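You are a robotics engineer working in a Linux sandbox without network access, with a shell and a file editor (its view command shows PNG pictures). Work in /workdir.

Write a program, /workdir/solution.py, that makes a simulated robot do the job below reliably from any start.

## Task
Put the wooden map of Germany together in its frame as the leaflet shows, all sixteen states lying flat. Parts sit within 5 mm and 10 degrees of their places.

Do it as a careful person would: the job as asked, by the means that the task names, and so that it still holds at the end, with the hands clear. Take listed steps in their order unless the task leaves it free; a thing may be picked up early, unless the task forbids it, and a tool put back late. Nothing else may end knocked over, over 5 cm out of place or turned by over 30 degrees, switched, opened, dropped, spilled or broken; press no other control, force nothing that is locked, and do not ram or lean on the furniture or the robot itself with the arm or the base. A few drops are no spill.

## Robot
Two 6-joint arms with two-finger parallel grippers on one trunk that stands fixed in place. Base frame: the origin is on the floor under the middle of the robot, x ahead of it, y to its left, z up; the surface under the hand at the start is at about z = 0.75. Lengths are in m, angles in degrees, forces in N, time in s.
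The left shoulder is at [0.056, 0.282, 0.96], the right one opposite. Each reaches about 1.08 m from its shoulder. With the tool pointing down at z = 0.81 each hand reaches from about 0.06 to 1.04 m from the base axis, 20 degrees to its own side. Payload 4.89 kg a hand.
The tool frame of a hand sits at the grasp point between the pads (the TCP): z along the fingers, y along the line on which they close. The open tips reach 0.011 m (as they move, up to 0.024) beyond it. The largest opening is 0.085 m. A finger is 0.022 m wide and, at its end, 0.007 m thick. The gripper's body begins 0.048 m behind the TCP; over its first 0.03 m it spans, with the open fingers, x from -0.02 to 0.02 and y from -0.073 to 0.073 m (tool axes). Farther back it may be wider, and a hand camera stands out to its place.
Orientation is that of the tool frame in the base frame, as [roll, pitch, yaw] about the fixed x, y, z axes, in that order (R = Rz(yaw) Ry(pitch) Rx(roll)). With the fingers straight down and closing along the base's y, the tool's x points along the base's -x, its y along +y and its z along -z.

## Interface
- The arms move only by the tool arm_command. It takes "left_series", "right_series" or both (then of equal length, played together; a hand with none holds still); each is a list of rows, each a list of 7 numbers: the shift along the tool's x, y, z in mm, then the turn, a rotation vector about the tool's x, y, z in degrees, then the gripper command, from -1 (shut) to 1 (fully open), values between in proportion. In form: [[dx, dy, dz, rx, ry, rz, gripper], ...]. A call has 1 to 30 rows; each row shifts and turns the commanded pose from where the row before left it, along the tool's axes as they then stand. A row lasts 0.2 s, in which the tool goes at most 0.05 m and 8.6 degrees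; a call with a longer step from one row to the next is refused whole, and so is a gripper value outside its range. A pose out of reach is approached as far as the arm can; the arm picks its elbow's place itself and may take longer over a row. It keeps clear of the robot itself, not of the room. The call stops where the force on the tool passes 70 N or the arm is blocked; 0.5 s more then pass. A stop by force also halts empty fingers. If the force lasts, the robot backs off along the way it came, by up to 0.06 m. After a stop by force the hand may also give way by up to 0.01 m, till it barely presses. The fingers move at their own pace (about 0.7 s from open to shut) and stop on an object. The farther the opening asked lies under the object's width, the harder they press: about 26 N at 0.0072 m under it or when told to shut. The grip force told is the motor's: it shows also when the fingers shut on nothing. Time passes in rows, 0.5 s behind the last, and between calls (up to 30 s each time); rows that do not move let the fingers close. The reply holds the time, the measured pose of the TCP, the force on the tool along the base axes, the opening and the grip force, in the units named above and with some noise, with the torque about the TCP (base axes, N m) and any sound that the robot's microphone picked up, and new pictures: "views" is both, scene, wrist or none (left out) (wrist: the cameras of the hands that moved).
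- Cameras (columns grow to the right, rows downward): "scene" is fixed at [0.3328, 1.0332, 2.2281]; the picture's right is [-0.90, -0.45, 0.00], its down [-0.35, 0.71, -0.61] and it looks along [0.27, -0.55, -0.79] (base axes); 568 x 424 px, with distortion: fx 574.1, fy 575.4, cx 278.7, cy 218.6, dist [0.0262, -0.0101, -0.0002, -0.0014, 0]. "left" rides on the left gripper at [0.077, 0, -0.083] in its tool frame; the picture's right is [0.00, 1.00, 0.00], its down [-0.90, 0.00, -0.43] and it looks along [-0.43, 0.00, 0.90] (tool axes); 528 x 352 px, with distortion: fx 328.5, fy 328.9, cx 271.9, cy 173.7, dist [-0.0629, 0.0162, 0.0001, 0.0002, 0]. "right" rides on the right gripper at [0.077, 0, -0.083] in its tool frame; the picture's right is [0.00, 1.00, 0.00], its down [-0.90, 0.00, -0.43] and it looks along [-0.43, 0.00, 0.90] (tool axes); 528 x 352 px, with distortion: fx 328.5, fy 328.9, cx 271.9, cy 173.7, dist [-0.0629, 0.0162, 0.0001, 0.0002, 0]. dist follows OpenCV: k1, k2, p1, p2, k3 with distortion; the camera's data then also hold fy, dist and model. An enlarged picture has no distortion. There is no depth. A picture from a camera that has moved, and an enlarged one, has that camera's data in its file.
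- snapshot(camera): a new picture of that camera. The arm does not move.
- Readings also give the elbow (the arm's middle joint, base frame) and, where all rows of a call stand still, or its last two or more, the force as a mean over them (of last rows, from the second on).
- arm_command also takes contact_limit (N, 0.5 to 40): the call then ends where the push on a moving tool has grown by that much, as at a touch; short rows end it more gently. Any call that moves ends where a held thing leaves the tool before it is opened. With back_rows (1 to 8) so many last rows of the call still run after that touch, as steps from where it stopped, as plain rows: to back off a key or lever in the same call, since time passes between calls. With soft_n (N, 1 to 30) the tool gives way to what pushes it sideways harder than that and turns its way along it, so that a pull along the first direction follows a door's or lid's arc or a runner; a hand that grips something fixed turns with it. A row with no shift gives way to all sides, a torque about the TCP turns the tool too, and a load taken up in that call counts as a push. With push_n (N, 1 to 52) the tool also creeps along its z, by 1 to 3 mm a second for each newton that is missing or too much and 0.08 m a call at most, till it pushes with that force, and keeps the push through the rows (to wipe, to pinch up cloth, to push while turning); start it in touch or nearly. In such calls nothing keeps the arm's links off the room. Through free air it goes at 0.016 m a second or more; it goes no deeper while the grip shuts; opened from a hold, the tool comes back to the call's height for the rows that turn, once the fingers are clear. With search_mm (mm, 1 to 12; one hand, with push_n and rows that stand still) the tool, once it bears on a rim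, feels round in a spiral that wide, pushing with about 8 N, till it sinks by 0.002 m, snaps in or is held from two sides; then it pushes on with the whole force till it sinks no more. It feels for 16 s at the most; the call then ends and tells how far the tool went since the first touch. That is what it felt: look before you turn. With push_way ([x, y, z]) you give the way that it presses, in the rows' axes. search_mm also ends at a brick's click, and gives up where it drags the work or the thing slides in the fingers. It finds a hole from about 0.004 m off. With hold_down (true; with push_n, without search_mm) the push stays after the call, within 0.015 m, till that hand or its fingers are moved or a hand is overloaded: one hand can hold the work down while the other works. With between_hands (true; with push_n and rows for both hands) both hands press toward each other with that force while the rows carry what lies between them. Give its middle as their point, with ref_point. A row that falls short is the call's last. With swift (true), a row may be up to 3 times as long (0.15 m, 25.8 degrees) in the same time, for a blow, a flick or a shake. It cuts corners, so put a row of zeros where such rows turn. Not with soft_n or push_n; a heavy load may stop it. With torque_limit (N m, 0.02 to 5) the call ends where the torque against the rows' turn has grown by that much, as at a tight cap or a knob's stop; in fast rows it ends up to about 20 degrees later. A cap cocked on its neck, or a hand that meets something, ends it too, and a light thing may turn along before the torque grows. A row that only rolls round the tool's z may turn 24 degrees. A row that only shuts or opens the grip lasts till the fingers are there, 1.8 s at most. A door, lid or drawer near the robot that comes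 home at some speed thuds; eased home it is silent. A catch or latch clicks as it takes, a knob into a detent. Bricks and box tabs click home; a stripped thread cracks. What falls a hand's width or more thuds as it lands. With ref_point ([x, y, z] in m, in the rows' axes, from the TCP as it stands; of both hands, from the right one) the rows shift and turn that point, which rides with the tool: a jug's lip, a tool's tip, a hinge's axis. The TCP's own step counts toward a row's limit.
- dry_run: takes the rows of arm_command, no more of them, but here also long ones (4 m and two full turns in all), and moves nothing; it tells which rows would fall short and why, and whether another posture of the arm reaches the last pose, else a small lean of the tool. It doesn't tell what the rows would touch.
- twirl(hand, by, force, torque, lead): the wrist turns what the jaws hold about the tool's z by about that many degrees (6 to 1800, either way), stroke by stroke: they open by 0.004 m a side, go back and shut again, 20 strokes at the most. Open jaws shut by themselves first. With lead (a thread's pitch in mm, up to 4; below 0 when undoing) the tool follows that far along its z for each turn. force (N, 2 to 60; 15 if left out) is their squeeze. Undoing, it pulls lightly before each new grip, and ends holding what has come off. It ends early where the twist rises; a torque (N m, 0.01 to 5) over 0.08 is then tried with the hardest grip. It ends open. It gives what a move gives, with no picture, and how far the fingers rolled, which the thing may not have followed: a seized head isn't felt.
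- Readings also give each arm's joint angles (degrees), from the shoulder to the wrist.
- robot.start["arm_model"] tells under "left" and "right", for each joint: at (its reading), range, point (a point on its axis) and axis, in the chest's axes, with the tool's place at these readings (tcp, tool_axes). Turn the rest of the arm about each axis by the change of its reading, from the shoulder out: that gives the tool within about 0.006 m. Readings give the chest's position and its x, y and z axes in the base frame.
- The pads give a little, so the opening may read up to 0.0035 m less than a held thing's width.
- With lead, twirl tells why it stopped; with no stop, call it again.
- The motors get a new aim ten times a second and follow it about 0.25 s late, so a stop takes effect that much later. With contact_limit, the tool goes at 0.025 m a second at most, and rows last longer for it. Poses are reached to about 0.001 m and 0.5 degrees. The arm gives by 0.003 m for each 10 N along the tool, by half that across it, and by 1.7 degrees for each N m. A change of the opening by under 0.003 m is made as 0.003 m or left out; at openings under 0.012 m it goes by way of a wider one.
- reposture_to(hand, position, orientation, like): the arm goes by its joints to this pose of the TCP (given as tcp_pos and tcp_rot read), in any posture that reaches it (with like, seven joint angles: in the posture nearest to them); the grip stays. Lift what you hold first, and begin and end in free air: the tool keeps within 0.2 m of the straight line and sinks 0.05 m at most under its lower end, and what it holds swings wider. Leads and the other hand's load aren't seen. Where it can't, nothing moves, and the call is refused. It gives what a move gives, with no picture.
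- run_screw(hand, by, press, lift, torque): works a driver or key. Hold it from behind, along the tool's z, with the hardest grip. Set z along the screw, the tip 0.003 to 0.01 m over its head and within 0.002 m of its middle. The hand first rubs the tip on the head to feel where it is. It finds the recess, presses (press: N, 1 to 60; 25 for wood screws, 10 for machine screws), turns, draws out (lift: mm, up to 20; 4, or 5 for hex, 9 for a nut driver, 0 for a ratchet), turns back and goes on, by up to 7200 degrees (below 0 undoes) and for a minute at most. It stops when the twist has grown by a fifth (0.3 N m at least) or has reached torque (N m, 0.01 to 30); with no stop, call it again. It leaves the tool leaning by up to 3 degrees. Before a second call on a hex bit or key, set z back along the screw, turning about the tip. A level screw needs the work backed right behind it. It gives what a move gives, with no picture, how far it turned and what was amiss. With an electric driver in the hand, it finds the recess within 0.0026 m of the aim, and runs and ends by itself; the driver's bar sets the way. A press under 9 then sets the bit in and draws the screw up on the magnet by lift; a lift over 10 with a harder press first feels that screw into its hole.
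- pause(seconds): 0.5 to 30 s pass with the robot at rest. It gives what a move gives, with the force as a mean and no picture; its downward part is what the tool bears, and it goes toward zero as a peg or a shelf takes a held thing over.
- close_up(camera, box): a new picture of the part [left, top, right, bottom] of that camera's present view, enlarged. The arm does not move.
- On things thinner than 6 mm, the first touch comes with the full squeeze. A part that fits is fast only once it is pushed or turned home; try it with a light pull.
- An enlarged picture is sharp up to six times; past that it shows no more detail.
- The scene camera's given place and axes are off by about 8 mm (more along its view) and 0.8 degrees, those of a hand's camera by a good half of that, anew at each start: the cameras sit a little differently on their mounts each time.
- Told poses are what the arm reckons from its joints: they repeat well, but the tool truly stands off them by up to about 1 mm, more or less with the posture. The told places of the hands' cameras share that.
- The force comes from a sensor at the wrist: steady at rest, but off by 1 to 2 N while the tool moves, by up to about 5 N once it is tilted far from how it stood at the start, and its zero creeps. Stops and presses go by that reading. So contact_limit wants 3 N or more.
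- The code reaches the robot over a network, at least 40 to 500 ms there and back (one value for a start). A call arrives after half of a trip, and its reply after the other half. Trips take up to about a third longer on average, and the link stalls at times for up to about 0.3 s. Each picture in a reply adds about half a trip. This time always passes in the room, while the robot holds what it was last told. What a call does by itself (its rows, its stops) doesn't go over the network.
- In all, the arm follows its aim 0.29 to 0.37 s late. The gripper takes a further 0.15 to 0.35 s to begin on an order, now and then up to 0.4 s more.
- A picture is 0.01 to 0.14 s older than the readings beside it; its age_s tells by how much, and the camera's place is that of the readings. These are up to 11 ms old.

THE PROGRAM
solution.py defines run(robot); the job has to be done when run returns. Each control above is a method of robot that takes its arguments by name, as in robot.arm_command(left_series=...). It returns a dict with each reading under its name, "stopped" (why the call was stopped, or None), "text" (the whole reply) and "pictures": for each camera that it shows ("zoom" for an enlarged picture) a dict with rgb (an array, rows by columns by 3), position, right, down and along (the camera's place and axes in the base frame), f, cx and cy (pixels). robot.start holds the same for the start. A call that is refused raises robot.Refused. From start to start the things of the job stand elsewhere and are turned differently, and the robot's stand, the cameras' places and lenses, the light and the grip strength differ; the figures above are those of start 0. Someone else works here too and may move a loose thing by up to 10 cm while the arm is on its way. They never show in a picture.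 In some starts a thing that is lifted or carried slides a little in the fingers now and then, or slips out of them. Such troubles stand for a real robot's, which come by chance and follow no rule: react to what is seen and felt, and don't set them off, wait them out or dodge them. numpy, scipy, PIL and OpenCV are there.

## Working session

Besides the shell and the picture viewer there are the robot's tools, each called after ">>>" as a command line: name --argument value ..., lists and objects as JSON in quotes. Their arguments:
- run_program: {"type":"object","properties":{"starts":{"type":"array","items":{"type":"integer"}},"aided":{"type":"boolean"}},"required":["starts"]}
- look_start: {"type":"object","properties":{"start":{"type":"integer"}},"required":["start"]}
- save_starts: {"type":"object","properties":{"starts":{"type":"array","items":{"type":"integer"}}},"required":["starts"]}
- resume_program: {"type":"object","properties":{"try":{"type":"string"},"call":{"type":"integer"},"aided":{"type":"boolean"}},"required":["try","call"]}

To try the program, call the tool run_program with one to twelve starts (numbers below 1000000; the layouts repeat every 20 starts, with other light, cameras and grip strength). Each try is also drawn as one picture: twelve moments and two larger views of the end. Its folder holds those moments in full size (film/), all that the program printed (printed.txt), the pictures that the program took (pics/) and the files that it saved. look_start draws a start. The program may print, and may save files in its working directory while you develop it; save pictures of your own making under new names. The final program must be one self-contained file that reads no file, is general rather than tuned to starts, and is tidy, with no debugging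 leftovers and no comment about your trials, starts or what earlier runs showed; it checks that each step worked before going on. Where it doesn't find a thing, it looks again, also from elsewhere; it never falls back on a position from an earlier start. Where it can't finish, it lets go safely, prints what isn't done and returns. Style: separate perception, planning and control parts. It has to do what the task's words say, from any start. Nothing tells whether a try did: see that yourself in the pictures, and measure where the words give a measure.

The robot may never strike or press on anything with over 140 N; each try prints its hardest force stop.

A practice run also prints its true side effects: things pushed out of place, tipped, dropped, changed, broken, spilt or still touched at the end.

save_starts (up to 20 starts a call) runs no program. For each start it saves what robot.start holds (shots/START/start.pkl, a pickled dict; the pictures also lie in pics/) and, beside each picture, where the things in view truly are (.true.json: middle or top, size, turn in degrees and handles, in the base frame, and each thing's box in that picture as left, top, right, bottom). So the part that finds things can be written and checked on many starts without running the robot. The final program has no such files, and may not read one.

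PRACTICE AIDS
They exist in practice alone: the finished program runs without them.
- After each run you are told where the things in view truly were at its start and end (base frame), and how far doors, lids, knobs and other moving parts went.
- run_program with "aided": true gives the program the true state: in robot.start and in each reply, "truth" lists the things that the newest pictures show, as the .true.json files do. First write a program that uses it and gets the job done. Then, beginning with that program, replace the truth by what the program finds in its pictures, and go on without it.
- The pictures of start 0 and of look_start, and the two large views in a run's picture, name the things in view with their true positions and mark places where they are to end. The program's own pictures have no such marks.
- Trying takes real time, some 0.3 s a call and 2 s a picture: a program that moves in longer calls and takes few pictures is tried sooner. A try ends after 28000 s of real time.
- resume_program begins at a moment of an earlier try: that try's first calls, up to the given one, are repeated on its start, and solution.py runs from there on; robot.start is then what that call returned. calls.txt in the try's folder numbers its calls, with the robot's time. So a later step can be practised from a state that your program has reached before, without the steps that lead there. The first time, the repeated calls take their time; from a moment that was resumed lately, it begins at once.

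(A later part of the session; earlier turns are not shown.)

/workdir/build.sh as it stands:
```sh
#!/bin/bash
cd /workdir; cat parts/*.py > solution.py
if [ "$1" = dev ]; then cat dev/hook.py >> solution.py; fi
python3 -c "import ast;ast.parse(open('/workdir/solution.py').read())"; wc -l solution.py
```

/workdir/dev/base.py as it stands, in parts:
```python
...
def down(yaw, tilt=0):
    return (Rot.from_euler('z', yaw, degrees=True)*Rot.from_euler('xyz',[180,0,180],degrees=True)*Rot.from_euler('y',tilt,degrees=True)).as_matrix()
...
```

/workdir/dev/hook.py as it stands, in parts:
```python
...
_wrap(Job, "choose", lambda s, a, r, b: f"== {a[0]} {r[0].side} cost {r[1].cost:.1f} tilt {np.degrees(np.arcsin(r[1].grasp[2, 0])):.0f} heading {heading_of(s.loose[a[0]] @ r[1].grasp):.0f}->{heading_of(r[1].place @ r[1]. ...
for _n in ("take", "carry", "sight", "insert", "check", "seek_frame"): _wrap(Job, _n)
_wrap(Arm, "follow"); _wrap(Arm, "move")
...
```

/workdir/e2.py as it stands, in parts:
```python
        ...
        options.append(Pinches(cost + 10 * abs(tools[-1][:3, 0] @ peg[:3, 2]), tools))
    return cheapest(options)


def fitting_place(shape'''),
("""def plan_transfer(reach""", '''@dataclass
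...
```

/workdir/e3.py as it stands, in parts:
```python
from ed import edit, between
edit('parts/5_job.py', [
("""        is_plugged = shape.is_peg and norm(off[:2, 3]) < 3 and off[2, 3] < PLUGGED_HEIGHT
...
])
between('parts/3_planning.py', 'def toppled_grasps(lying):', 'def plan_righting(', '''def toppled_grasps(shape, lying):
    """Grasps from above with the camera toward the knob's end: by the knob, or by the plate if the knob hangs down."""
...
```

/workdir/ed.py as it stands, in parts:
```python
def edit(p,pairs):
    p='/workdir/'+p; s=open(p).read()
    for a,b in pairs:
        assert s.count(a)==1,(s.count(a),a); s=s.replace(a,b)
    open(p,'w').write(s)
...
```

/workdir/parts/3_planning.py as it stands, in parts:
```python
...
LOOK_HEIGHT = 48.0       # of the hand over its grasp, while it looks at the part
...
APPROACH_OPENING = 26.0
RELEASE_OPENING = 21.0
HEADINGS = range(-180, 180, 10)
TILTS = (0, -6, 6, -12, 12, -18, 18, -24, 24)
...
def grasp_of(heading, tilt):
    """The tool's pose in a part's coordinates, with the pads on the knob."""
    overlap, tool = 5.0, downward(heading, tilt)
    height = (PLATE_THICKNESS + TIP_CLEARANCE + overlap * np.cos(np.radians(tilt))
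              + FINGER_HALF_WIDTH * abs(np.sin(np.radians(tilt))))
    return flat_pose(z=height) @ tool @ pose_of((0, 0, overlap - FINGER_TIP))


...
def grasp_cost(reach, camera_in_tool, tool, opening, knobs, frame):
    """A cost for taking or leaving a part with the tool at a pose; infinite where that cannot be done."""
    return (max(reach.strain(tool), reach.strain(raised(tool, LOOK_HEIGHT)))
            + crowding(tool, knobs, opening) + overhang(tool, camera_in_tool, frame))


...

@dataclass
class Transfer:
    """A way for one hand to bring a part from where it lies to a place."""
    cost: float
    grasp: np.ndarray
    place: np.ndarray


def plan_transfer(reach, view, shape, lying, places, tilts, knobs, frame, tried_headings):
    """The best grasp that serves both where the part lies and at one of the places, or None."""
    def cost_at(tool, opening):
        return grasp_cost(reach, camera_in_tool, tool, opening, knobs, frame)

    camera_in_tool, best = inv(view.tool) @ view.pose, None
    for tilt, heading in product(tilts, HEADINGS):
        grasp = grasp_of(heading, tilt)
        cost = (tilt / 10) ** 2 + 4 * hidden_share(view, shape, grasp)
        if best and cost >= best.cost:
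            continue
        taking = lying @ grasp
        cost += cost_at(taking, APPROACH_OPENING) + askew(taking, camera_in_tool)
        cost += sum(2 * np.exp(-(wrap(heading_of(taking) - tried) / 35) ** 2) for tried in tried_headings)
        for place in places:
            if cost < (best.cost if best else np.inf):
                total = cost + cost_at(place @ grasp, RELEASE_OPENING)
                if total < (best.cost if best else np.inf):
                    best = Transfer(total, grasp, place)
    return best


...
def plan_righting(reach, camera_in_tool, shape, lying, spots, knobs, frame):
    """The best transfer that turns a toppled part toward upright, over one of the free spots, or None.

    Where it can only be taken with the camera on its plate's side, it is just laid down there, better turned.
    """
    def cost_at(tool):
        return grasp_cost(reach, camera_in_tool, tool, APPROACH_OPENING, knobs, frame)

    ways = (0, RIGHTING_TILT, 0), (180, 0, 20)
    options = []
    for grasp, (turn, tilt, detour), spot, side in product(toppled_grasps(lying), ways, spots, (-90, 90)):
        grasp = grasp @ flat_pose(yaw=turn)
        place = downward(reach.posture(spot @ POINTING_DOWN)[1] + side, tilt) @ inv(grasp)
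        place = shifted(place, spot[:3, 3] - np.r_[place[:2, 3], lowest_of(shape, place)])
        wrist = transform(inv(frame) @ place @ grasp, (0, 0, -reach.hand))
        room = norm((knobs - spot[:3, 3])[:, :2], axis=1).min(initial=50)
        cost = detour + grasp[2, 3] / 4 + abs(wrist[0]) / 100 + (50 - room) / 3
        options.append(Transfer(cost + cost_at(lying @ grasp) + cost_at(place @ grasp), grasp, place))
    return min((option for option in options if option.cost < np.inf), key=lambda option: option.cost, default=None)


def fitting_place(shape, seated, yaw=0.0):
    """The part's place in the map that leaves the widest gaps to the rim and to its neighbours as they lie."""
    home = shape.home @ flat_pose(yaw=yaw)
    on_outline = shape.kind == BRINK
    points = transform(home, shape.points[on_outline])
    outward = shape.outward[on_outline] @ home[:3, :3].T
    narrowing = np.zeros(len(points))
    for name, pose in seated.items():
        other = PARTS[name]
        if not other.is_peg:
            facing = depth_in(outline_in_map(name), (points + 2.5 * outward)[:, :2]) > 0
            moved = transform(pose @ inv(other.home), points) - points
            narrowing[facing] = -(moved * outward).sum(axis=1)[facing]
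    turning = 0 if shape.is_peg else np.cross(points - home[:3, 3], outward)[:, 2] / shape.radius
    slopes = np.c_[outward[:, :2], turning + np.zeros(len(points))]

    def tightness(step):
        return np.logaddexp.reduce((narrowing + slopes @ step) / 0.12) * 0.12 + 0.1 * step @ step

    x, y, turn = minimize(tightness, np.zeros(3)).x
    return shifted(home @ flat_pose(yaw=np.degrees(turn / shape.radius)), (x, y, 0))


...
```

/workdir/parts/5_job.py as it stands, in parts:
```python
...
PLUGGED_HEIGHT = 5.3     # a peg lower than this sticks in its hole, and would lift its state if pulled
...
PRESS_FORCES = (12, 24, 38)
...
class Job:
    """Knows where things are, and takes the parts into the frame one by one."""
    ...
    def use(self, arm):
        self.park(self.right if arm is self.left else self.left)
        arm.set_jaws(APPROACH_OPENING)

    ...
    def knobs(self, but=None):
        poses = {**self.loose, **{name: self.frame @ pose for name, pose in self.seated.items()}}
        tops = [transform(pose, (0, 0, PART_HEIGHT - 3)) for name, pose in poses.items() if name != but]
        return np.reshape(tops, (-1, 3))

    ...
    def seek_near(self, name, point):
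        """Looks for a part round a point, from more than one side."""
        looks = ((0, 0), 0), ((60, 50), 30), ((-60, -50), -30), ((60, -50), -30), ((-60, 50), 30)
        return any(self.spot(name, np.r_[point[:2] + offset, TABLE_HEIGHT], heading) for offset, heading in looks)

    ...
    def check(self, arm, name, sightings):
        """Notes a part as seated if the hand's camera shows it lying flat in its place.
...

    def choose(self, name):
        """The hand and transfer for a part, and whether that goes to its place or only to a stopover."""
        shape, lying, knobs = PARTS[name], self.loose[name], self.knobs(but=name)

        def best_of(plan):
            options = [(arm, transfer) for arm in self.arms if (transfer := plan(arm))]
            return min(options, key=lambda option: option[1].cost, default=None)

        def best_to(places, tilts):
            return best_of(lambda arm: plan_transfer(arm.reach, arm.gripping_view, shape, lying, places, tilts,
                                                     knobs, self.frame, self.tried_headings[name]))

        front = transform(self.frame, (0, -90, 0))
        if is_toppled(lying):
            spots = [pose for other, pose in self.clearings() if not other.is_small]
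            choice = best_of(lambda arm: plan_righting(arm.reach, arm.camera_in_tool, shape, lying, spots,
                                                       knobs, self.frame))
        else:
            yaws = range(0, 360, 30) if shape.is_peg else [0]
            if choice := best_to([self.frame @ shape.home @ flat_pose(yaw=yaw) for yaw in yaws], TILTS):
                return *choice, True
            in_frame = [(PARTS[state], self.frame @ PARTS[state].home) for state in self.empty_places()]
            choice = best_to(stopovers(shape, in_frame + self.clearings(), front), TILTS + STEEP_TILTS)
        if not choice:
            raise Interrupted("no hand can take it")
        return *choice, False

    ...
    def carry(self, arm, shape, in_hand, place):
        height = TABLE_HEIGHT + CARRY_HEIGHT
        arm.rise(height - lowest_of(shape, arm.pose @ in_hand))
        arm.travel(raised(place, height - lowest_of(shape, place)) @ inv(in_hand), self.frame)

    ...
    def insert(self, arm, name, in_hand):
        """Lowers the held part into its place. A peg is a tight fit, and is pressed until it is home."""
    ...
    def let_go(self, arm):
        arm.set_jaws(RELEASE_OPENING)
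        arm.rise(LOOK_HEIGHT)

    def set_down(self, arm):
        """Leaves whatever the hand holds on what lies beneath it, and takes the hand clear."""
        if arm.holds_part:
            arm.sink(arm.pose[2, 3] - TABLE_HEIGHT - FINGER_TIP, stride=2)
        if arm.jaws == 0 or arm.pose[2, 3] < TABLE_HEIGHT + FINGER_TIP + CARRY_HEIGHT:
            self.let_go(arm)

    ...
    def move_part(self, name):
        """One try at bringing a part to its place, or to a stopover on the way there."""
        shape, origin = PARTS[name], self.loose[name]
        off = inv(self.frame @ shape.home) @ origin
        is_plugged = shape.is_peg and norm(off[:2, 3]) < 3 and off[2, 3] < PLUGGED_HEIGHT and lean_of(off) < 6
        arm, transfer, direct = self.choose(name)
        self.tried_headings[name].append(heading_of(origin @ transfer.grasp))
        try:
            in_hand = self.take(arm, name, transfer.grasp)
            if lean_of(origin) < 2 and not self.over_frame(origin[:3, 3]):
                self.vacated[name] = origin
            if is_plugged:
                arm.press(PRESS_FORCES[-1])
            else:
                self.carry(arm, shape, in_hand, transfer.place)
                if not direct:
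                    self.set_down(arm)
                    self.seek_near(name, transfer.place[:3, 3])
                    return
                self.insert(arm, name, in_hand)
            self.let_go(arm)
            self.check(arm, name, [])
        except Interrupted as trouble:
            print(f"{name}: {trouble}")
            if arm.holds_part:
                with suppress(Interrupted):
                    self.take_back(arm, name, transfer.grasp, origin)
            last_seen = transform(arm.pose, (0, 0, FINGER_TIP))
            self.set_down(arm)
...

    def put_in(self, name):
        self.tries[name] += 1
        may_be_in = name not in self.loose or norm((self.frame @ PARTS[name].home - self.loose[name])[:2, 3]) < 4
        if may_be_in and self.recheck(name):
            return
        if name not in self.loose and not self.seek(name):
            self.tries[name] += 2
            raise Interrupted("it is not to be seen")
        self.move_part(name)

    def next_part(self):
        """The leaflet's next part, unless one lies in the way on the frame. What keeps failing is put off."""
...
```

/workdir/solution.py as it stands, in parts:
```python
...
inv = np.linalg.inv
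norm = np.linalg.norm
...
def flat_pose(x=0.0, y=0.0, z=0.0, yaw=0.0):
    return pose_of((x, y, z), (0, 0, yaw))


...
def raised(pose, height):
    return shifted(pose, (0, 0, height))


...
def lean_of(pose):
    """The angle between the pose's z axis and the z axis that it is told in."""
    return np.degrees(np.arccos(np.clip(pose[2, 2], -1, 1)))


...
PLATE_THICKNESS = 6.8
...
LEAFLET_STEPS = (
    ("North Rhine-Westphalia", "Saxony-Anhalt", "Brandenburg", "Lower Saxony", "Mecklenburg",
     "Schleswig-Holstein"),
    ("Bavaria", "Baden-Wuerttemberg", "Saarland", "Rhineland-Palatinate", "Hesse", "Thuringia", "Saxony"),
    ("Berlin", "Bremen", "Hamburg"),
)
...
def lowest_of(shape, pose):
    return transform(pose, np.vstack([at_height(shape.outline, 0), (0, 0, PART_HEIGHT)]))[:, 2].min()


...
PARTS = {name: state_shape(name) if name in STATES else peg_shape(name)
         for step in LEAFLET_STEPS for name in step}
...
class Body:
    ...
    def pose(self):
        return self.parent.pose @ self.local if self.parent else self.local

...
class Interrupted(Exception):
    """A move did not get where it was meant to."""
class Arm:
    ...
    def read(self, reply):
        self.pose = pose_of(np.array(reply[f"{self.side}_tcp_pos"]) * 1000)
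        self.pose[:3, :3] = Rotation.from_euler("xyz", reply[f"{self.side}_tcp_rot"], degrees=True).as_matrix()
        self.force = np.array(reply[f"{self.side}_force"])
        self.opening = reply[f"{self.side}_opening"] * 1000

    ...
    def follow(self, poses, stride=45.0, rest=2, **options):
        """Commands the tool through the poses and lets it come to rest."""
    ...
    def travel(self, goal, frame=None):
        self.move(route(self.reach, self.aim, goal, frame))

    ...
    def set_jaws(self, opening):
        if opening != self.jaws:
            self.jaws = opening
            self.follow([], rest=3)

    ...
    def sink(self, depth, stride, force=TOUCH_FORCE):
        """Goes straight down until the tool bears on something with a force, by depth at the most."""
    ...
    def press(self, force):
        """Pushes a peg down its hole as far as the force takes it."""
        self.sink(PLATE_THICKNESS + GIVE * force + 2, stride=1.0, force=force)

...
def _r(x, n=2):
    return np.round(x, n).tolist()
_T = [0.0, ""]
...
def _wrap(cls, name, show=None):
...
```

```bash
cd /workdir; cat > e4.py <<'E'
from ed import edit, between
edit('parts/3_planning.py', [
("""def fitting_place(shape""", '''def plan_pinches(reach, camera_in_tool, peg, hole, knobs, frame):
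    """Two crosswise pinches that set a peg upright over its hole, the last along the way that it leans; or None."""
    options = []
    for heading, turn in product(HEADINGS, (-90, 90)):
        tools = [flat_pose(*hole[:2, 3], peg[2, 3]) @ grasp_of(heading + offset, 0) for offset in (turn, 0)]
        cost = sum(grasp_cost(reach, camera_in_tool, tool, APPROACH_OPENING, knobs, frame) for tool in tools)
        options.append(Pinches(cost + 10 * abs(tools[-1][:3, 0] @ peg[:3, 2]), tools))
    return cheapest(options)


def sticks_in_hole(shape, pose):
    """Whether a part at a pose in map coordinates is a peg that has entered its hole, and would lift its state."""
    off = inv(shape.home) @ pose
    return shape.is_peg and norm(off[:2, 3]) < 4 and lean_of(off) < 40 and lowest_of(shape, off) < PLATE_THICKNESS


def fitting_place(shape'''),
("""def plan_transfer(reach""", '''@dataclass
class Pinches:
    """Poses at which one hand is to pinch a knob, one after the other."""
    cost: float
    tools: list


def cheapest(options):
    return min((option for option in options if option.cost < np.inf), key=lambda option: option.cost, default=None)


def plan_transfer(reach'''),
("""    return min((option for option in options if option.cost < np.inf), key=lambda option: option.cost, default=None)


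def plan_pinches""", """    return cheapest(options)


def plan_pinches"""),
])
edit('parts/5_job.py', [
("""        def best_of(plan):
            options = [(arm, transfer) for arm in self.arms if (transfer := plan(arm))]
            return min(options, key=lambda option: option[1].cost, default=None)

        def best_to(places, tilts):
            return best_of(lambda arm: plan_transfer(arm.reach, arm.gripping_view, shape, lying, places, tilts,
                                                     knobs, self.frame, self.tried_headings[name]))
""", """        def best_to(places, tilts):
            return self.best_hand(lambda arm: plan_transfer(arm.reach, arm.gripping_view, shape, lying, places,
                                                            tilts, knobs, self.frame, self.tried_headings[name]))
"""),
("""            choice = best_of(lambda arm: plan_righting(arm.reach, arm.camera_in_tool, shape, lying, spots,
                                                       knobs, self.frame))
""", """            choice = self.best_hand(lambda arm: plan_righting(arm.reach, arm.camera_in_tool, shape, lying, spots,
                                                              knobs, self.frame))
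"""),
("""    def choose(self, name):
""", '''    def best_hand(self, planner):
        """The hand for which a planner has the cheapest plan, and that plan; or None."""
        options = [(arm, plan) for arm in self.arms if (plan := planner(arm))]
        return min(options, key=lambda option: option[1].cost, default=None)

    def choose(self, name):
'''),
("""        off = inv(self.frame @ shape.home) @ origin
        is_plugged = shape.is_peg and norm(off[:2, 3]) < 3 and off[2, 3] < PLUGGED_HEIGHT and lean_of(off) < 6
""", ""),
("""            if is_plugged:
                arm.press(PRESS_FORCES[-1])
            else:
                self.carry(arm, shape, in_hand, transfer.place)
                if not direct:
                    self.set_down(arm)
                    self.seek_near(name, transfer.place[:3, 3])
                    return
                self.insert(arm, name, in_hand)
""", """            self.carry(arm, shape, in_hand, transfer.place)
            if not direct:
                self.set_down(arm)
                self.seek_near(name, transfer.place[:3, 3])
                return
            self.insert(arm, name, in_hand)
"""),
("""    def put_in(self, name):
""", '''    def press_home(self, name):
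        """Sets a peg upright that sticks in its hole, and presses it down."""
        peg, hole = self.loose.pop(name), self.frame @ fitting_place(PARTS[name], self.seated)
        choice = self.best_hand(lambda arm: plan_pinches(arm.reach, arm.camera_in_tool, peg, hole, self.knobs(),
                                                         self.frame))
        if not choice:
            raise Interrupted("no hand can get at it")
        arm, pinches = choice
        self.use(arm)
        for tool in pinches.tools:
            arm.travel(raised(tool, LOOK_HEIGHT), self.frame)
            arm.set_jaws(WIDE_OPENING if lean_of(peg) > 15 else APPROACH_OPENING)
            arm.follow([raised(tool, 20)], stride=12, rest=0)
            arm.sink(20, stride=3)
            arm.set_jaws(0)
            if tool is pinches.tools[-1] and arm.holds_part:
                arm.press(PRESS_FORCES[-1])
            self.let_go(arm)
        self.check(arm, name, [])

    def put_in(self, name):
'''),
("""        self.move_part(name)

    def next_part""", """        if sticks_in_hole(PARTS[name], inv(self.frame) @ self.loose[name]):
            self.press_home(name)
        else:
            self.move_part(name)

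    def next_part"""),
])
edit('parts/3_planning.py', [
("""RELEASE_OPENING = 21.0
""", """WIDE_OPENING = 32.0      # round a knob that leans
RELEASE_OPENING = 21.0
"""),
])
E
python3 e4.py; cat > dev/north.py <<'E'

# ---- development: only the north and the two tight pegs ----
_next = Job.next_part
def _next2(self):
    for n in (*LEAFLET_STEPS[1], "Hamburg"): self.tries[n] = 99
    return _next(self)
Job.next_part = _next2
_wrap(Job, "press_home", lambda s, a, r, b: f"pressed home {a[0]} t={_T[0]}")
_wrap(Arm, "set_jaws", lambda s, a, r, b: f"        jaws {a[0]} op {s.opening:.1f} F {_r(s.force, 1)} z {s.pose[2, 3]:.1f}")
E
./build.sh dev; cat dev/cock.py dev/north.py >> solution.py; python3 -c "import ast;ast.parse(open('solution.py').read())"
```

```text
2106 solution.py
```

>>> run_program --starts '[200,206,213,203]' --aided true

```text
start 200: the program ran to its end; ended at 474 s after 259 calls; force stops 0; side effects: none; picture: runs/018_start200/film.png
truly, at the start (base frame, m): map frame middle [0.77, 0.052, 0.757], turned -90.0 degrees; bavaria piece middle [0.68, 0.297, 0.766], turned -20.0 degrees; lower saxony piece middle [0.674, -0.173, 0.766], turned -157.0 degrees; north rhine-westphalia piece middle [0.876, -0.332, 0.766], turned -88.0 degrees; baden-wuerttemberg piece middle [0.898, 0.292, 0.766], turned -158.0 degrees; brandenburg piece middle [0.671, 0.438, 0.766], turned -152.0 degrees; mecklenburg piece middle [0.654, -0.329, 0.766], turned -95.0 degrees; saxony-anhalt piece middle [0.881, -0.189, 0.766], turned -150.0 degrees; hesse piece middle [0.877, 0.448, 0.766], turned -40.0 degrees; rhineland-palatinate piece middle [0.773, 0.444, 0.766], turned -30.0 degrees; saxony piece middle [0.715, -0.337, 0.766],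 turned -99.0 degrees; thuringia piece middle [0.832, -0.248, 0.766], turned -105.0 degrees; schleswig-holstein piece middle [0.85, 0.372, 0.766], turned -112.0 degrees; saarland piece middle [0.788, 0.338, 0.766], turned -70.0 degrees; hamburg peg middle [0.903, -0.254, 0.766], turned -149.0 degrees; bremen peg middle [0.784, -0.308, 0.766], turned 88.0 degrees
truly, at the end (base frame, m): map frame middle [0.77, 0.052, 0.757], turned -90.0 degrees; bavaria piece middle [0.68, 0.297, 0.766], turned -20.0 degrees; lower saxony piece middle [0.832, 0.085, 0.77], turned -90.0 degrees; north rhine-westphalia piece middle [0.782, 0.123, 0.77], turned -90.0 degrees; baden-wuerttemberg piece middle [0.898, 0.292, 0.766], turned -158.0 degrees; brandenburg piece middle [0.823, -0.012, 0.77], turned -90.0 degrees; mecklenburg piece middle [0.881, 0.002, 0.77], turned -90.0 degrees; saxony-anhalt piece middle [0.805, 0.018, 0.77], turned -91.0 degrees; hesse piece middle [0.877, 0.448, 0.766], turned -40.0 degrees; rhineland-palatinate piece middle [0.773, 0.444, 0.766], turned -30.0 degrees; saxony piece middle [0.715, -0.337, 0.766], turned -99.0 degrees; thuringia piece middle [0.832, -0.248, 0.766], turned -105.0 degrees; schleswig-holstein piece middle [0.89, 0.068, 0.77], turned -90.0 degrees; saarland piece middle [0.788, 0.338, 0.766], turned -70.0 degrees; hamburg peg middle [0.903, -0.254, 0.766], turned -149.0 degrees; bremen peg middle [0.85, 0.093, 0.77], turned 112.0 degrees
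Berlin: d
Bremen: d
Not in the frame: Bavaria, Baden-Wuerttemberg, Saarland, Rhineland-Palatinate, Hesse, Thuringia, Saxony, Hamburg
robot time 474, real 819, cpu 34, pictures 76

start 206: the program ran to its end; ended at 585 s after 321 calls; force stops 0; side effects: none; picture: runs/018_start206/film.png
truly, at the start (base frame, m): map frame middle [0.684, -0.055, 0.757], turned -90.0 degrees; bavaria piece middle [0.576, 0.203, 0.766], turned -21.0 degrees; lower saxony piece middle [0.573, -0.273, 0.766], turned -157.0 degrees; north rhine-westphalia piece middle [0.776, -0.432, 0.766], turned -88.0 degrees; baden-wuerttemberg piece middle [0.793, 0.193, 0.766], turned -159.0 degrees; brandenburg piece middle [0.571, 0.345, 0.766], turned -154.0 degrees; mecklenburg piece middle [0.554, -0.429, 0.766], turned -95.0 degrees; saxony-anhalt piece middle [0.91, -0.316, 0.762], turned 91.0 degrees; hesse piece middle [0.776, 0.349, 0.766], turned -42.0 degrees; rhineland-palatinate piece middle [0.687, 0.467, 0.762], turned -82.0 degrees; saxony piece middle [0.615, -0.437, 0.766], turned -99.0 degrees; thuringia piece middle [0.778, -0.32, 0.766], turned 85.0 degrees; schleswig-holstein piece middle [0.748, 0.274, 0.766], turned -113.0 degrees; saarland piece middle [0.685, 0.241, 0.766], turned -72.0 degrees; hamburg peg middle [0.703, -0.424, 0.766], turned 172.0 degrees; bremen peg middle [0.674, -0.322, 0.766], turned -93.0 degrees
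truly, at the end (base frame, m): map frame middle [0.684, -0.055, 0.757], turned -90.0 degrees; bavaria piece middle [0.576, 0.203, 0.766], turned -21.0 degrees; lower saxony piece middle [0.744, -0.023, 0.77], turned -90.0 degrees; north rhine-westphalia piece middle [0.695, 0.014, 0.77], turned -90.0 degrees; baden-wuerttemberg piece middle [0.793, 0.193, 0.766], turned -159.0 degrees; brandenburg piece middle [0.736, -0.119, 0.77], turned -90.0 degrees; mecklenburg piece middle [0.793, -0.106, 0.77], turned -90.0 degrees; saxony-anhalt piece middle [0.719, -0.09, 0.77], turned -90.0 degrees; hesse piece middle [0.776, 0.349, 0.766], turned -42.0 degrees; rhineland-palatinate piece middle [0.687, 0.467, 0.762], turned -82.0 degrees; saxony piece middle [0.615, -0.437, 0.766], turned -99.0 degrees; schleswig-holstein piece middle [0.803, -0.04, 0.77], turned -90.0 degrees; saarland piece middle [0.685, 0.241, 0.766], turned -72.0 degrees; hamburg peg middle [0.703, -0.424, 0.766], turned 172.0 degrees; bremen peg middle [0.762, -0.015, 0.77], turned 59.0 degrees; berlin peg middle [0.739, -0.128, 0.77], turned 1.0 degrees
Berlin: d
solution.py:2093: RuntimeWarning: invalid value encountered in arcsin
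  _wrap(Job, "choose", lambda s, a, r, b: f"== {a[0]} {r[0].side} cost {r[1].cost:.1f} tilt {np.degrees(np.arcsin(r[1].grasp[2, 0])):.0f} heading {heading_of(s.loose[a[0]] @ r[1].grasp):.0f}->{heading_of(r[1].place @ r[1].grasp):.0f} direct {r[2]} t={_T[0]} cpu={_tm.process_time():.0f}")
Bremen: d
Not in the frame: Bavaria, Baden-Wuerttemberg, Saarland, Rhineland-Palatinate, Hesse, Thuringia, Saxony, Hamburg
robot time 585, real 1008, cpu 58, pictures 103

start 213: the program ran to its end; ended at 558 s after 301 calls; force stops 0; side effects: none; picture: runs/018_start213/film.png
truly, at the start (base frame, m): map frame middle [0.593, 0.054, 0.757], turned -91.0 degrees; bavaria piece middle [0.516, 0.302, 0.766], turned 173.0 degrees; lower saxony piece middle [0.515, -0.188, 0.766], turned 114.0 degrees; north rhine-westphalia piece middle [0.726, -0.332, 0.766], turned -88.0 degrees; baden-wuerttemberg piece middle [0.744, 0.293, 0.766], turned -159.0 degrees; brandenburg piece middle [0.521, 0.445, 0.766], turned -154.0 degrees; mecklenburg piece middle [0.504, -0.329, 0.766], turned -95.0 degrees; saxony-anhalt piece middle [0.881, -0.193, 0.762], turned 63.0 degrees; hesse piece middle [0.663, 0.568, 0.762], turned 140.0 degrees; rhineland-palatinate piece middle [0.623, 0.448, 0.766], turned -32.0 degrees; saxony piece middle [0.565, -0.337, 0.766], turned -99.0 degrees; thuringia piece middle [0.635, -0.23, 0.766], turned 1.0 degrees; schleswig-holstein piece middle [0.698, 0.374, 0.766], turned -113.0 degrees; saarland piece middle [0.635, 0.341, 0.766], turned -72.0 degrees; hamburg peg middle [0.753, -0.254, 0.766], turned -149.0 degrees; bremen peg middle [0.638, -0.352, 0.766], turned 79.0 degrees
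truly, at the end (base frame, m): map frame middle [0.593, 0.054, 0.757], turned -91.0 degrees; bavaria piece middle [0.516, 0.302, 0.766], turned 173.0 degrees; lower saxony piece middle [0.655, 0.085, 0.77], turned -91.0 degrees; north rhine-westphalia piece middle [0.605, 0.123, 0.77], turned -92.0 degrees; baden-wuerttemberg piece middle [0.744, 0.293, 0.766], turned -159.0 degrees; brandenburg piece middle [0.645, -0.012, 0.77], turned -91.0 degrees; mecklenburg piece middle [0.702, 0.001, 0.77], turned -92.0 degrees; saxony-anhalt piece middle [0.627, 0.018, 0.77], turned -90.0 degrees; hesse piece middle [0.663, 0.568, 0.762], turned 140.0 degrees; rhineland-palatinate piece middle [0.623, 0.448, 0.766], turned -32.0 degrees; saxony piece middle [0.565, -0.337, 0.766], turned -99.0 degrees; thuringia piece middle [0.635, -0.23, 0.766], turned 1.0 degrees; schleswig-holstein piece middle [0.714, 0.067, 0.77], turned -91.0 degrees; saarland piece middle [0.635, 0.341, 0.766], turned -72.0 degrees; hamburg peg middle [0.753, -0.254, 0.766], turned -149.0 degrees; bremen peg middle [0.673, 0.092, 0.77], turned 109.0 degrees
Saxony-Anhalt: stopped in row 26 (right hand): the held thing left the tool; the commanded pose is now the measured one
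Schleswig-Holstein: it is not where it was
Berlin: d
Bremen: d
Not in the frame: Bavaria, Baden-Wuerttemberg, Saarland, Rhineland-Palatinate, Hesse, Thuringia, Saxony, Hamburg
robot time 558, real 933, cpu 42, pictures 90

start 203: the program ran to its end; ended at 630 s after 291 calls; force stops 0; side effects: none; picture: runs/018_start203/film.png
truly, at the start (base frame, m): map frame middle [0.664, 0.058, 0.757], turned -90.0 degrees; bavaria piece middle [0.576, 0.304, 0.766], turned -21.0 degrees; lower saxony piece middle [0.574, -0.173, 0.766], turned -157.0 degrees; north rhine-westphalia piece middle [0.777, -0.332, 0.766], turned -88.0 degrees; baden-wuerttemberg piece middle [0.793, 0.293, 0.766], turned -159.0 degrees; brandenburg piece middle [0.571, 0.445, 0.766], turned -154.0 degrees; mecklenburg piece middle [0.554, -0.328, 0.766], turned -95.0 degrees; saxony-anhalt piece middle [0.781, -0.188, 0.766], turned -150.0 degrees; hesse piece middle [0.73, 0.56, 0.762], turned -89.0 degrees; rhineland-palatinate piece middle [0.673, 0.448, 0.766], turned -32.0 degrees; saxony piece middle [0.615, -0.337, 0.766], turned -99.0 degrees; thuringia piece middle [0.732, -0.248, 0.766], turned -105.0 degrees; schleswig-holstein piece middle [0.748, 0.374, 0.766], turned -113.0 degrees; saarland piece middle [0.685, 0.342, 0.766], turned -72.0 degrees; hamburg peg middle [0.693, -0.326, 0.766], turned 57.0 degrees; bremen peg middle [0.704, -0.378, 0.766], turned 64.0 degrees
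truly, at the end (base frame, m): map frame middle [0.664, 0.058, 0.757], turned -90.0 degrees; bavaria piece middle [0.576, 0.304, 0.766], turned -21.0 degrees; lower saxony piece middle [0.724, 0.091, 0.77], turned -90.0 degrees; north rhine-westphalia piece middle [0.676, 0.128, 0.77], turned -90.0 degrees; baden-wuerttemberg piece middle [0.793, 0.293, 0.766], turned -159.0 degrees; brandenburg piece middle [0.719, -0.005, 0.77], turned -90.0 degrees; mecklenburg piece middle [0.775, 0.008, 0.77], turned -90.0 degrees; saxony-anhalt piece middle [0.699, 0.024, 0.77], turned -91.0 degrees; hesse piece middle [0.73, 0.56, 0.762], turned -89.0 degrees; rhineland-palatinate piece middle [0.673, 0.448, 0.766], turned -32.0 degrees; saxony piece middle [0.615, -0.337, 0.766], turned -99.0 degrees; thuringia piece middle [0.732, -0.248, 0.766], turned -105.0 degrees; schleswig-holstein piece middle [0.784, 0.074, 0.77], turned -89.0 degrees; saarland piece middle [0.685, 0.342, 0.766], turned -72.0 degrees; hamburg peg middle [0.693, -0.326, 0.766], turned 57.0 degrees; bremen peg middle [0.742, 0.099, 0.77], turned 93.0 degrees
North Rhine-Westphalia: stopped in row 5 (right hand): the held thing left the tool; the commanded pose is now the measured one
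Saxony-Anhalt: the fingers missed the knob
Berlin: d
Bremen: d
Not in the frame: Bavaria, Baden-Wuerttemberg, Saarland, Rhineland-Palatinate, Hesse, Thuringia, Saxony, Hamburg
robot time 630, real 1019, cpu 39, pictures 82
```

```bash
cd /workdir; for s in 200 213 203; do awk '/DROP Berlin/{f=1} f' runs/018_start$s/dev.txt | grep -v "register\|toppled v\|lying v" | cut -c1-150 | head -48; echo; done
```

```text
  DROP Berlin off 3.2 height 10 view 47
        jaws 21.0 op 20.7 F [0.7, -0.7, -0.2] z 833.2
  set down, hand at [822.0, -18.0, 881.0] v47 t=292.5
        jaws 26.0 op 26.0 F [0.3, -0.5, 0.2] z 960.1
  [53] tilted v48 Berlin sup 1.00/118 cred 1.00 at [824.8, -19.3, 763.3] 6.3 lean 13.9
spot Berlin at [825.0, -18.0, 750.0] -> True last v48 t=304.1 cpu=23
        jaws 26.0 op 26.0 F [-0.4, 0.2, 0.5] z 907.6
  [55] check v49 Berlin sup 0.54/166 off [-1.9, -0.4, 0.4, 0.2, 0.1, 0.0]
  !! check: it does not lie well in its place t=310.0
        jaws 26.0 op 26.0 F [0.3, -0.8, 0.4] z 833.2
  [57] check v49 Berlin sup 0.56/333 off [-0.7, 1.5, -0.0, -0.8, 1.0, 0.0]
  !! check: it does not lie well in its place t=313.9
recheck Berlin -> False loose True t=313.9
        jaws 26.0 op 26.0 F [0.2, -0.5, 0.1] z 833.8
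        jaws 26.0 op 26.0 F [0.3, 0.4, -0.2] z 845.7
      sink 20.0 went [0.4, 0.5, -20.3] left -0.3 F [0.0, -0.4, 0.8] op 26.0
        jaws 0 op 12.0 F [0.3, -0.5, 0.9] z 797.6
        jaws 21.0 op 20.7 F [0.2, -0.2, 0.9] z 797.6
        jaws 26.0 op 25.5 F [0.3, -0.6, -0.1] z 845.3
      sink 20.0 went [-0.2, 0.1, -19.6] left 0.4 F [-0.2, -0.5, 0.7] op 25.5
        jaws 0 op 12.0 F [0.2, -0.6, 2.6] z 798.6
      sink 20.2 went [1.2, 0.2, -9.2] left 11.0 F [-2.7, -1.4, 23.5] op 12.0
        jaws 21.0 op 20.7 F [0.2, -0.6, 0.7] z 789.6
  [59] check v53 Berlin sup 1.00/166 off [0.6, -0.1, -0.1, -0.2, 0.3, -0.0]
pressed home Berlin t=346.4
== Bremen right cost 4.7 tilt -12 heading 1->30 direct True t=346.4 cpu=25
        jaws 26.0 op 25.5 F [0.0, -0.8, -0.4] z 824.1
      sink 20.0 went [0.4, 0.1, -20.3] left -0.3 F [0.5, -0.7, 0.1] op 25.5
        jaws 0 op 12.0 F [0.5, -0.9, 0.2] z 789.3
  [61] held v56 Bremen sup 0.96/99 slid [-0.24, 0.16, -0.05] [-0.0, -0.1, 0.0] off [-0.3, -0.2, 38.0, 0.6, 0.0, 119.7]
        jaws 25 op 24.8 F [0.4, -1.1, -0.2] z 811.6
        jaws 0 op 0.0 F [0.2, -1.2, -0.9] z 841.8
  DROP Bremen off 1.1 height 18 view 58
   TRUTH bremen peg [0.848, 0.093, 0.776] yaw 111.0 tilt 2 [0.764, 0.788]
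        jaws 21.0 op 20.7 F [0.2, -1.0, -1.3] z 841.8
  set down, hand at [844.0, 90.0, 889.0] v58 t=375.5
        jaws 26.0 op 26.0 F [-0.1, 0.0, 0.0] z 959.3
  [64] tilted v59 Bremen sup 0.98/116 cred 0.98 at [850.3, 91.0, 758.5] 9.3 lean 2.3
spot Bremen at [849.0, 92.0, 750.0] -> True last v59 t=386.6 cpu=30
        jaws 26.0 op 26.0 F [-0.7, 0.1, 0.5] z 914.2
  [66] check v60 Bremen sup 0.63/166 off [-0.8, -1.0, 0.3, 0.3, 0.6, 0.0]
  !! check: it does not lie well in its place t=392.4
   TRUTH bremen peg [0.848, 0.093, 0.776] yaw 111.0 tilt 2 [0.764, 0.788]
        jaws 26.0 op 26.0 F [-0.7, 0.3, -0.1] z 839.3
  [68] check v60 Bremen sup 0.62/333 off [-0.9, -0.6, -0.6, -0.1, 0.9, 0.0]
  !! check: it does not lie well in its place t=396.5
   TRUTH bremen peg [0.848, 0.093, 0.776] yaw 111.0 tilt 2 [0.764, 0.788]
recheck Bremen -> False loose True t=396.5

  DROP Berlin off 3.4 height 15 view 60
   TRUTH berlin peg [0.645, -0.019, 0.775] yaw -81.0 tilt 14 [0.761, 0.789]
        jaws 21.0 op 20.7 F [-0.1, 0.2, -0.6] z 837.9
  set down, hand at [648.0, -23.0, 886.0] v60 t=378.4
        jaws 26.0 op 26.4 F [-0.4, 0.7, -0.4] z 960.3
  [58] tilted v61 Berlin sup 0.99/115 cred 0.99 at [645.8, -21.9, 763.3] -1.2 lean 13.7
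spot Berlin at [648.0, -23.0, 750.0] -> True last v61 t=388.6 cpu=31
        jaws 26.0 op 26.4 F [0.4, 0.6, -0.3] z 918.9
  [60] check v62 Berlin sup 0.56/166 off [0.8, 0.0, -0.5, 0.9, 0.4, -0.0]
  !! check: it does not lie well in its place t=394.8
        jaws 26.0 op 26.4 F [-0.6, 0.5, -0.5] z 844.6
  [62] check v62 Berlin sup 0.50/331 off [1.0, 0.2, 0.5, 0.7, -0.7, -0.0]
  !! check: it does not lie well in its place t=398.6
recheck Berlin -> False loose True t=398.6
        jaws 26.0 op 26.4 F [-0.4, 0.2, -0.5] z 844.7
        jaws 26.0 op 26.4 F [0.2, 0.5, -0.6] z 845.6
      sink 20.0 went [0.1, -0.1, -20.5] left -0.5 F [-0.1, 0.2, 0.0] op 26.4
        jaws 0 op 12.0 F [-0.6, 0.7, -0.1] z 797.5
        jaws 21.0 op 20.7 F [-0.5, 0.9, 0.1] z 797.5
        jaws 26.0 op 26.0 F [0.0, 0.6, 0.1] z 845.1
      sink 20.0 went [-0.3, -0.2, -20.8] left -0.8 F [-0.2, 0.5, 0.2] op 25.6
        jaws 0 op 12.0 F [-0.8, 0.8, 0.5] z 797.2
      sink 20.2 went [0.9, 0.1, -8.1] left 12.1 F [-5.9, -4.7, 27.6] op 12.0
        jaws 21.0 op 20.7 F [-0.2, 0.7, -0.1] z 789.1
  [64] check v66 Berlin sup 1.00/167 off [0.8, -0.4, 0.4, -0.3, 0.0, -0.0]
pressed home Berlin t=430.2
== Bremen right cost 2.4 tilt -0 heading 0->29 direct True t=430.2 cpu=32
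        jaws 26.0 op 26.0 F [-0.2, 0.5, -1.2] z 824.3
      sink 20.0 went [0.3, 0.0, -19.7] left 0.3 F [-0.4, 1.0, -0.4] op 25.6
        jaws 0 op 12.0 F [-0.7, 1.1, -0.4] z 787.2
  [66] held v69 Bremen sup 0.98/83 slid [0.35, -0.23, -0.18] [0.0, 0.4, -0.0] off [0.7, -0.2, 35.7, -0.5, 0.2, 120.1]
        jaws 25 op 24.9 F [-0.3, 0.5, -0.6] z 805.2
        jaws 0 op 0.0 F [-0.3, 0.1, -0.5] z 835.2
  DROP Bremen off 1.1 height 14 view 71
   TRUTH bremen peg [0.673, 0.094, 0.775] yaw 109.0 tilt 14 [0.76, 0.789]
        jaws 21.0 op 20.7 F [0.6, 0.4, -0.5] z 835.2
  set down, hand at [670.0, 91.0, 883.0] v71 t=458.8
        jaws 26.0 op 26.0 F [0.0, -0.1, -0.2] z 960.2
  [69] tilted v72 Bremen sup 1.00/119 cred 1.00 at [672.2, 91.4, 762.6] 3.0 lean 14.5
spot Bremen at [670.0, 91.0, 750.0] -> True last v72 t=468.9 cpu=37
        jaws 26.0 op 26.0 F [0.5, 0.0, -0.4] z 921.0
  [71] check v73 Bremen sup 0.53/167 off [-0.0, -0.4, 0.1, -0.0, -0.1, -0.0]
  !! check: it does not lie well in its place t=475.1
   TRUTH bremen peg [0.673, 0.094, 0.775] yaw 109.0 tilt 14 [0.76, 0.789]
        jaws 26.0 op 26.0 F [-0.1, -0.2, -0.3] z 846.8
  [73] check v73 Bremen sup 0.54/334 off [-0.7, -0.1, 0.2, -0.9, 0.1, 0.0]
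  !! check: it does not lie well in its place t=479.1
   TRUTH bremen peg [0.673, 0.094, 0.775] yaw 109.0 tilt 14 [0.76, 0.789]

  DROP Berlin off 2.4 height 12 view 53
        jaws 21.0 op 20.9 F [-0.4, 0.6, -0.4] z 833.1
  set down, hand at [722.0, -16.0, 881.0] v53 t=413.3
        jaws 26.0 op 25.5 F [0.3, -0.2, -0.5] z 960.6
  [54] tilted v53 Berlin sup 0.88/81 cred 0.88 at [722.2, -15.5, 761.0] 2.3 lean 21.2
spot Berlin at [723.0, -17.0, 750.0] -> True last v54 t=424.4 cpu=27
        jaws 26.0 op 25.5 F [0.4, -0.3, 0.3] z 917.8
  [57] check v55 Berlin sup 0.42/166 off [-0.9, 0.5, -0.2, 0.3, -0.8, 0.0]
  !! check: it does not lie well in its place t=430.1
        jaws 26.0 op 25.5 F [0.8, 0.2, 0.0] z 841.8
  [59] check v55 Berlin sup 0.41/333 off [0.4, 0.1, -0.4, -0.6, -0.2, -0.0]
  !! check: it does not lie well in its place t=435.2
recheck Berlin -> False loose True t=435.2
        jaws 26.0 op 25.5 F [0.2, 0.3, -0.1] z 842.0
        jaws 32.0 op 31.5 F [0.5, -0.2, -0.4] z 843.6
      sink 20.0 went [0.4, 0.0, -20.7] left -0.7 F [0.6, -0.2, 0.6] op 31.5
        jaws 0 op 12.2 F [0.8, 0.1, 0.8] z 795.4
        jaws 21.0 op 20.9 F [0.8, -0.1, 0.7] z 795.4
        jaws 32.0 op 31.5 F [0.5, -0.4, -0.3] z 843.4
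      sink 20.0 went [0.3, 0.2, -19.9] left 0.1 F [0.4, 0.0, 0.0] op 31.5
        jaws 0 op 12.2 F [0.6, 0.1, -0.1] z 795.4
      sink 20.2 went [0.9, 0.8, -6.5] left 13.7 F [-4.2, -2.3, 29.9] op 12.2
        jaws 21.0 op 20.9 F [0.5, 0.1, -0.2] z 789.1
  [61] check v59 Berlin sup 1.00/167 off [-0.7, 1.0, 0.5, -0.4, -0.4, -0.0]
pressed home Berlin t=476.5
== Bremen right cost 2.3 tilt -0 heading -3->30 direct True t=476.5 cpu=29
        jaws 26.0 op 25.5 F [0.3, 0.1, -0.7] z 822.4
      sink 20.0 went [-0.4, 0.5, -20.2] left -0.2 F [0.4, -0.3, 0.2] op 25.5
        jaws 0 op 12.2 F [0.5, -0.2, 0.3] z 788.3
  [63] held v62 Bremen sup 0.95/88 slid [-0.24, 0.59, -0.07] [-0.1, -0.0, 0.0] off [-0.3, -0.0, 37.0, -0.2, 0.1, 119.9]
        jaws 25 op 24.7 F [0.4, -0.2, 0.1] z 800.4
        jaws 0 op 0.0 F [0.8, 0.1, -0.4] z 830.2
  DROP Bremen off 3.1 height 9 view 64
   TRUTH bremen peg [0.743, 0.098, 0.774] yaw 92.0 tilt 15 [0.76, 0.789]
        jaws 21.0 op 20.9 F [0.8, 0.1, -0.4] z 830.2
  set down, hand at [740.0, 101.0, 878.0] v64 t=512.4
        jaws 26.0 op 25.8 F [-0.1, 0.1, 0.4] z 959.8
  [66] tilted v65 Bremen sup 0.97/118 cred 0.97 at [741.0, 100.0, 761.5] -4.0 lean 15.6
spot Bremen at [741.0, 101.0, 750.0] -> True last v65 t=524.0 cpu=34
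        jaws 26.0 op 25.8 F [0.2, 0.4, 0.5] z 908.7
  [68] check v66 Bremen sup 0.46/166 off [-0.5, -1.0, 0.2, -0.0, 0.5, 0.0]
  !! check: it does not lie well in its place t=531.3
   TRUTH bremen peg [0.743, 0.098, 0.774] yaw 92.0 tilt 15 [0.76, 0.789]
        jaws 26.0 op 25.8 F [-0.2, 0.7, 0.1] z 834.7
  [70] check v66 Bremen sup 0.53/334 off [-1.0, -0.7, -0.3, -0.1, -0.1, -0.0]
  !! check: it does not lie well in its place t=536.9
   TRUTH bremen peg [0.743, 0.098, 0.774] yaw 92.0 tilt 15 [0.76, 0.789]
recheck Bremen -> False loose True t=536.9
```

```bash
cd /workdir; cp -r parts parts_v14; sed -i 's/np.arcsin(r\[1\].grasp\[2, 0\])/np.arcsin(np.clip(r[1].grasp[2, 0], -1, 1))/' dev/hook.py; sed -i 's/for _n in ("take", "carry", "sight", "insert", "check", "seek_frame")/for _n in ("take", "carry", "sight", "insert", "check", "seek_frame", "press_home")/' dev/hook.py; ./build.sh dev
```

```text
2106 solution.py
```

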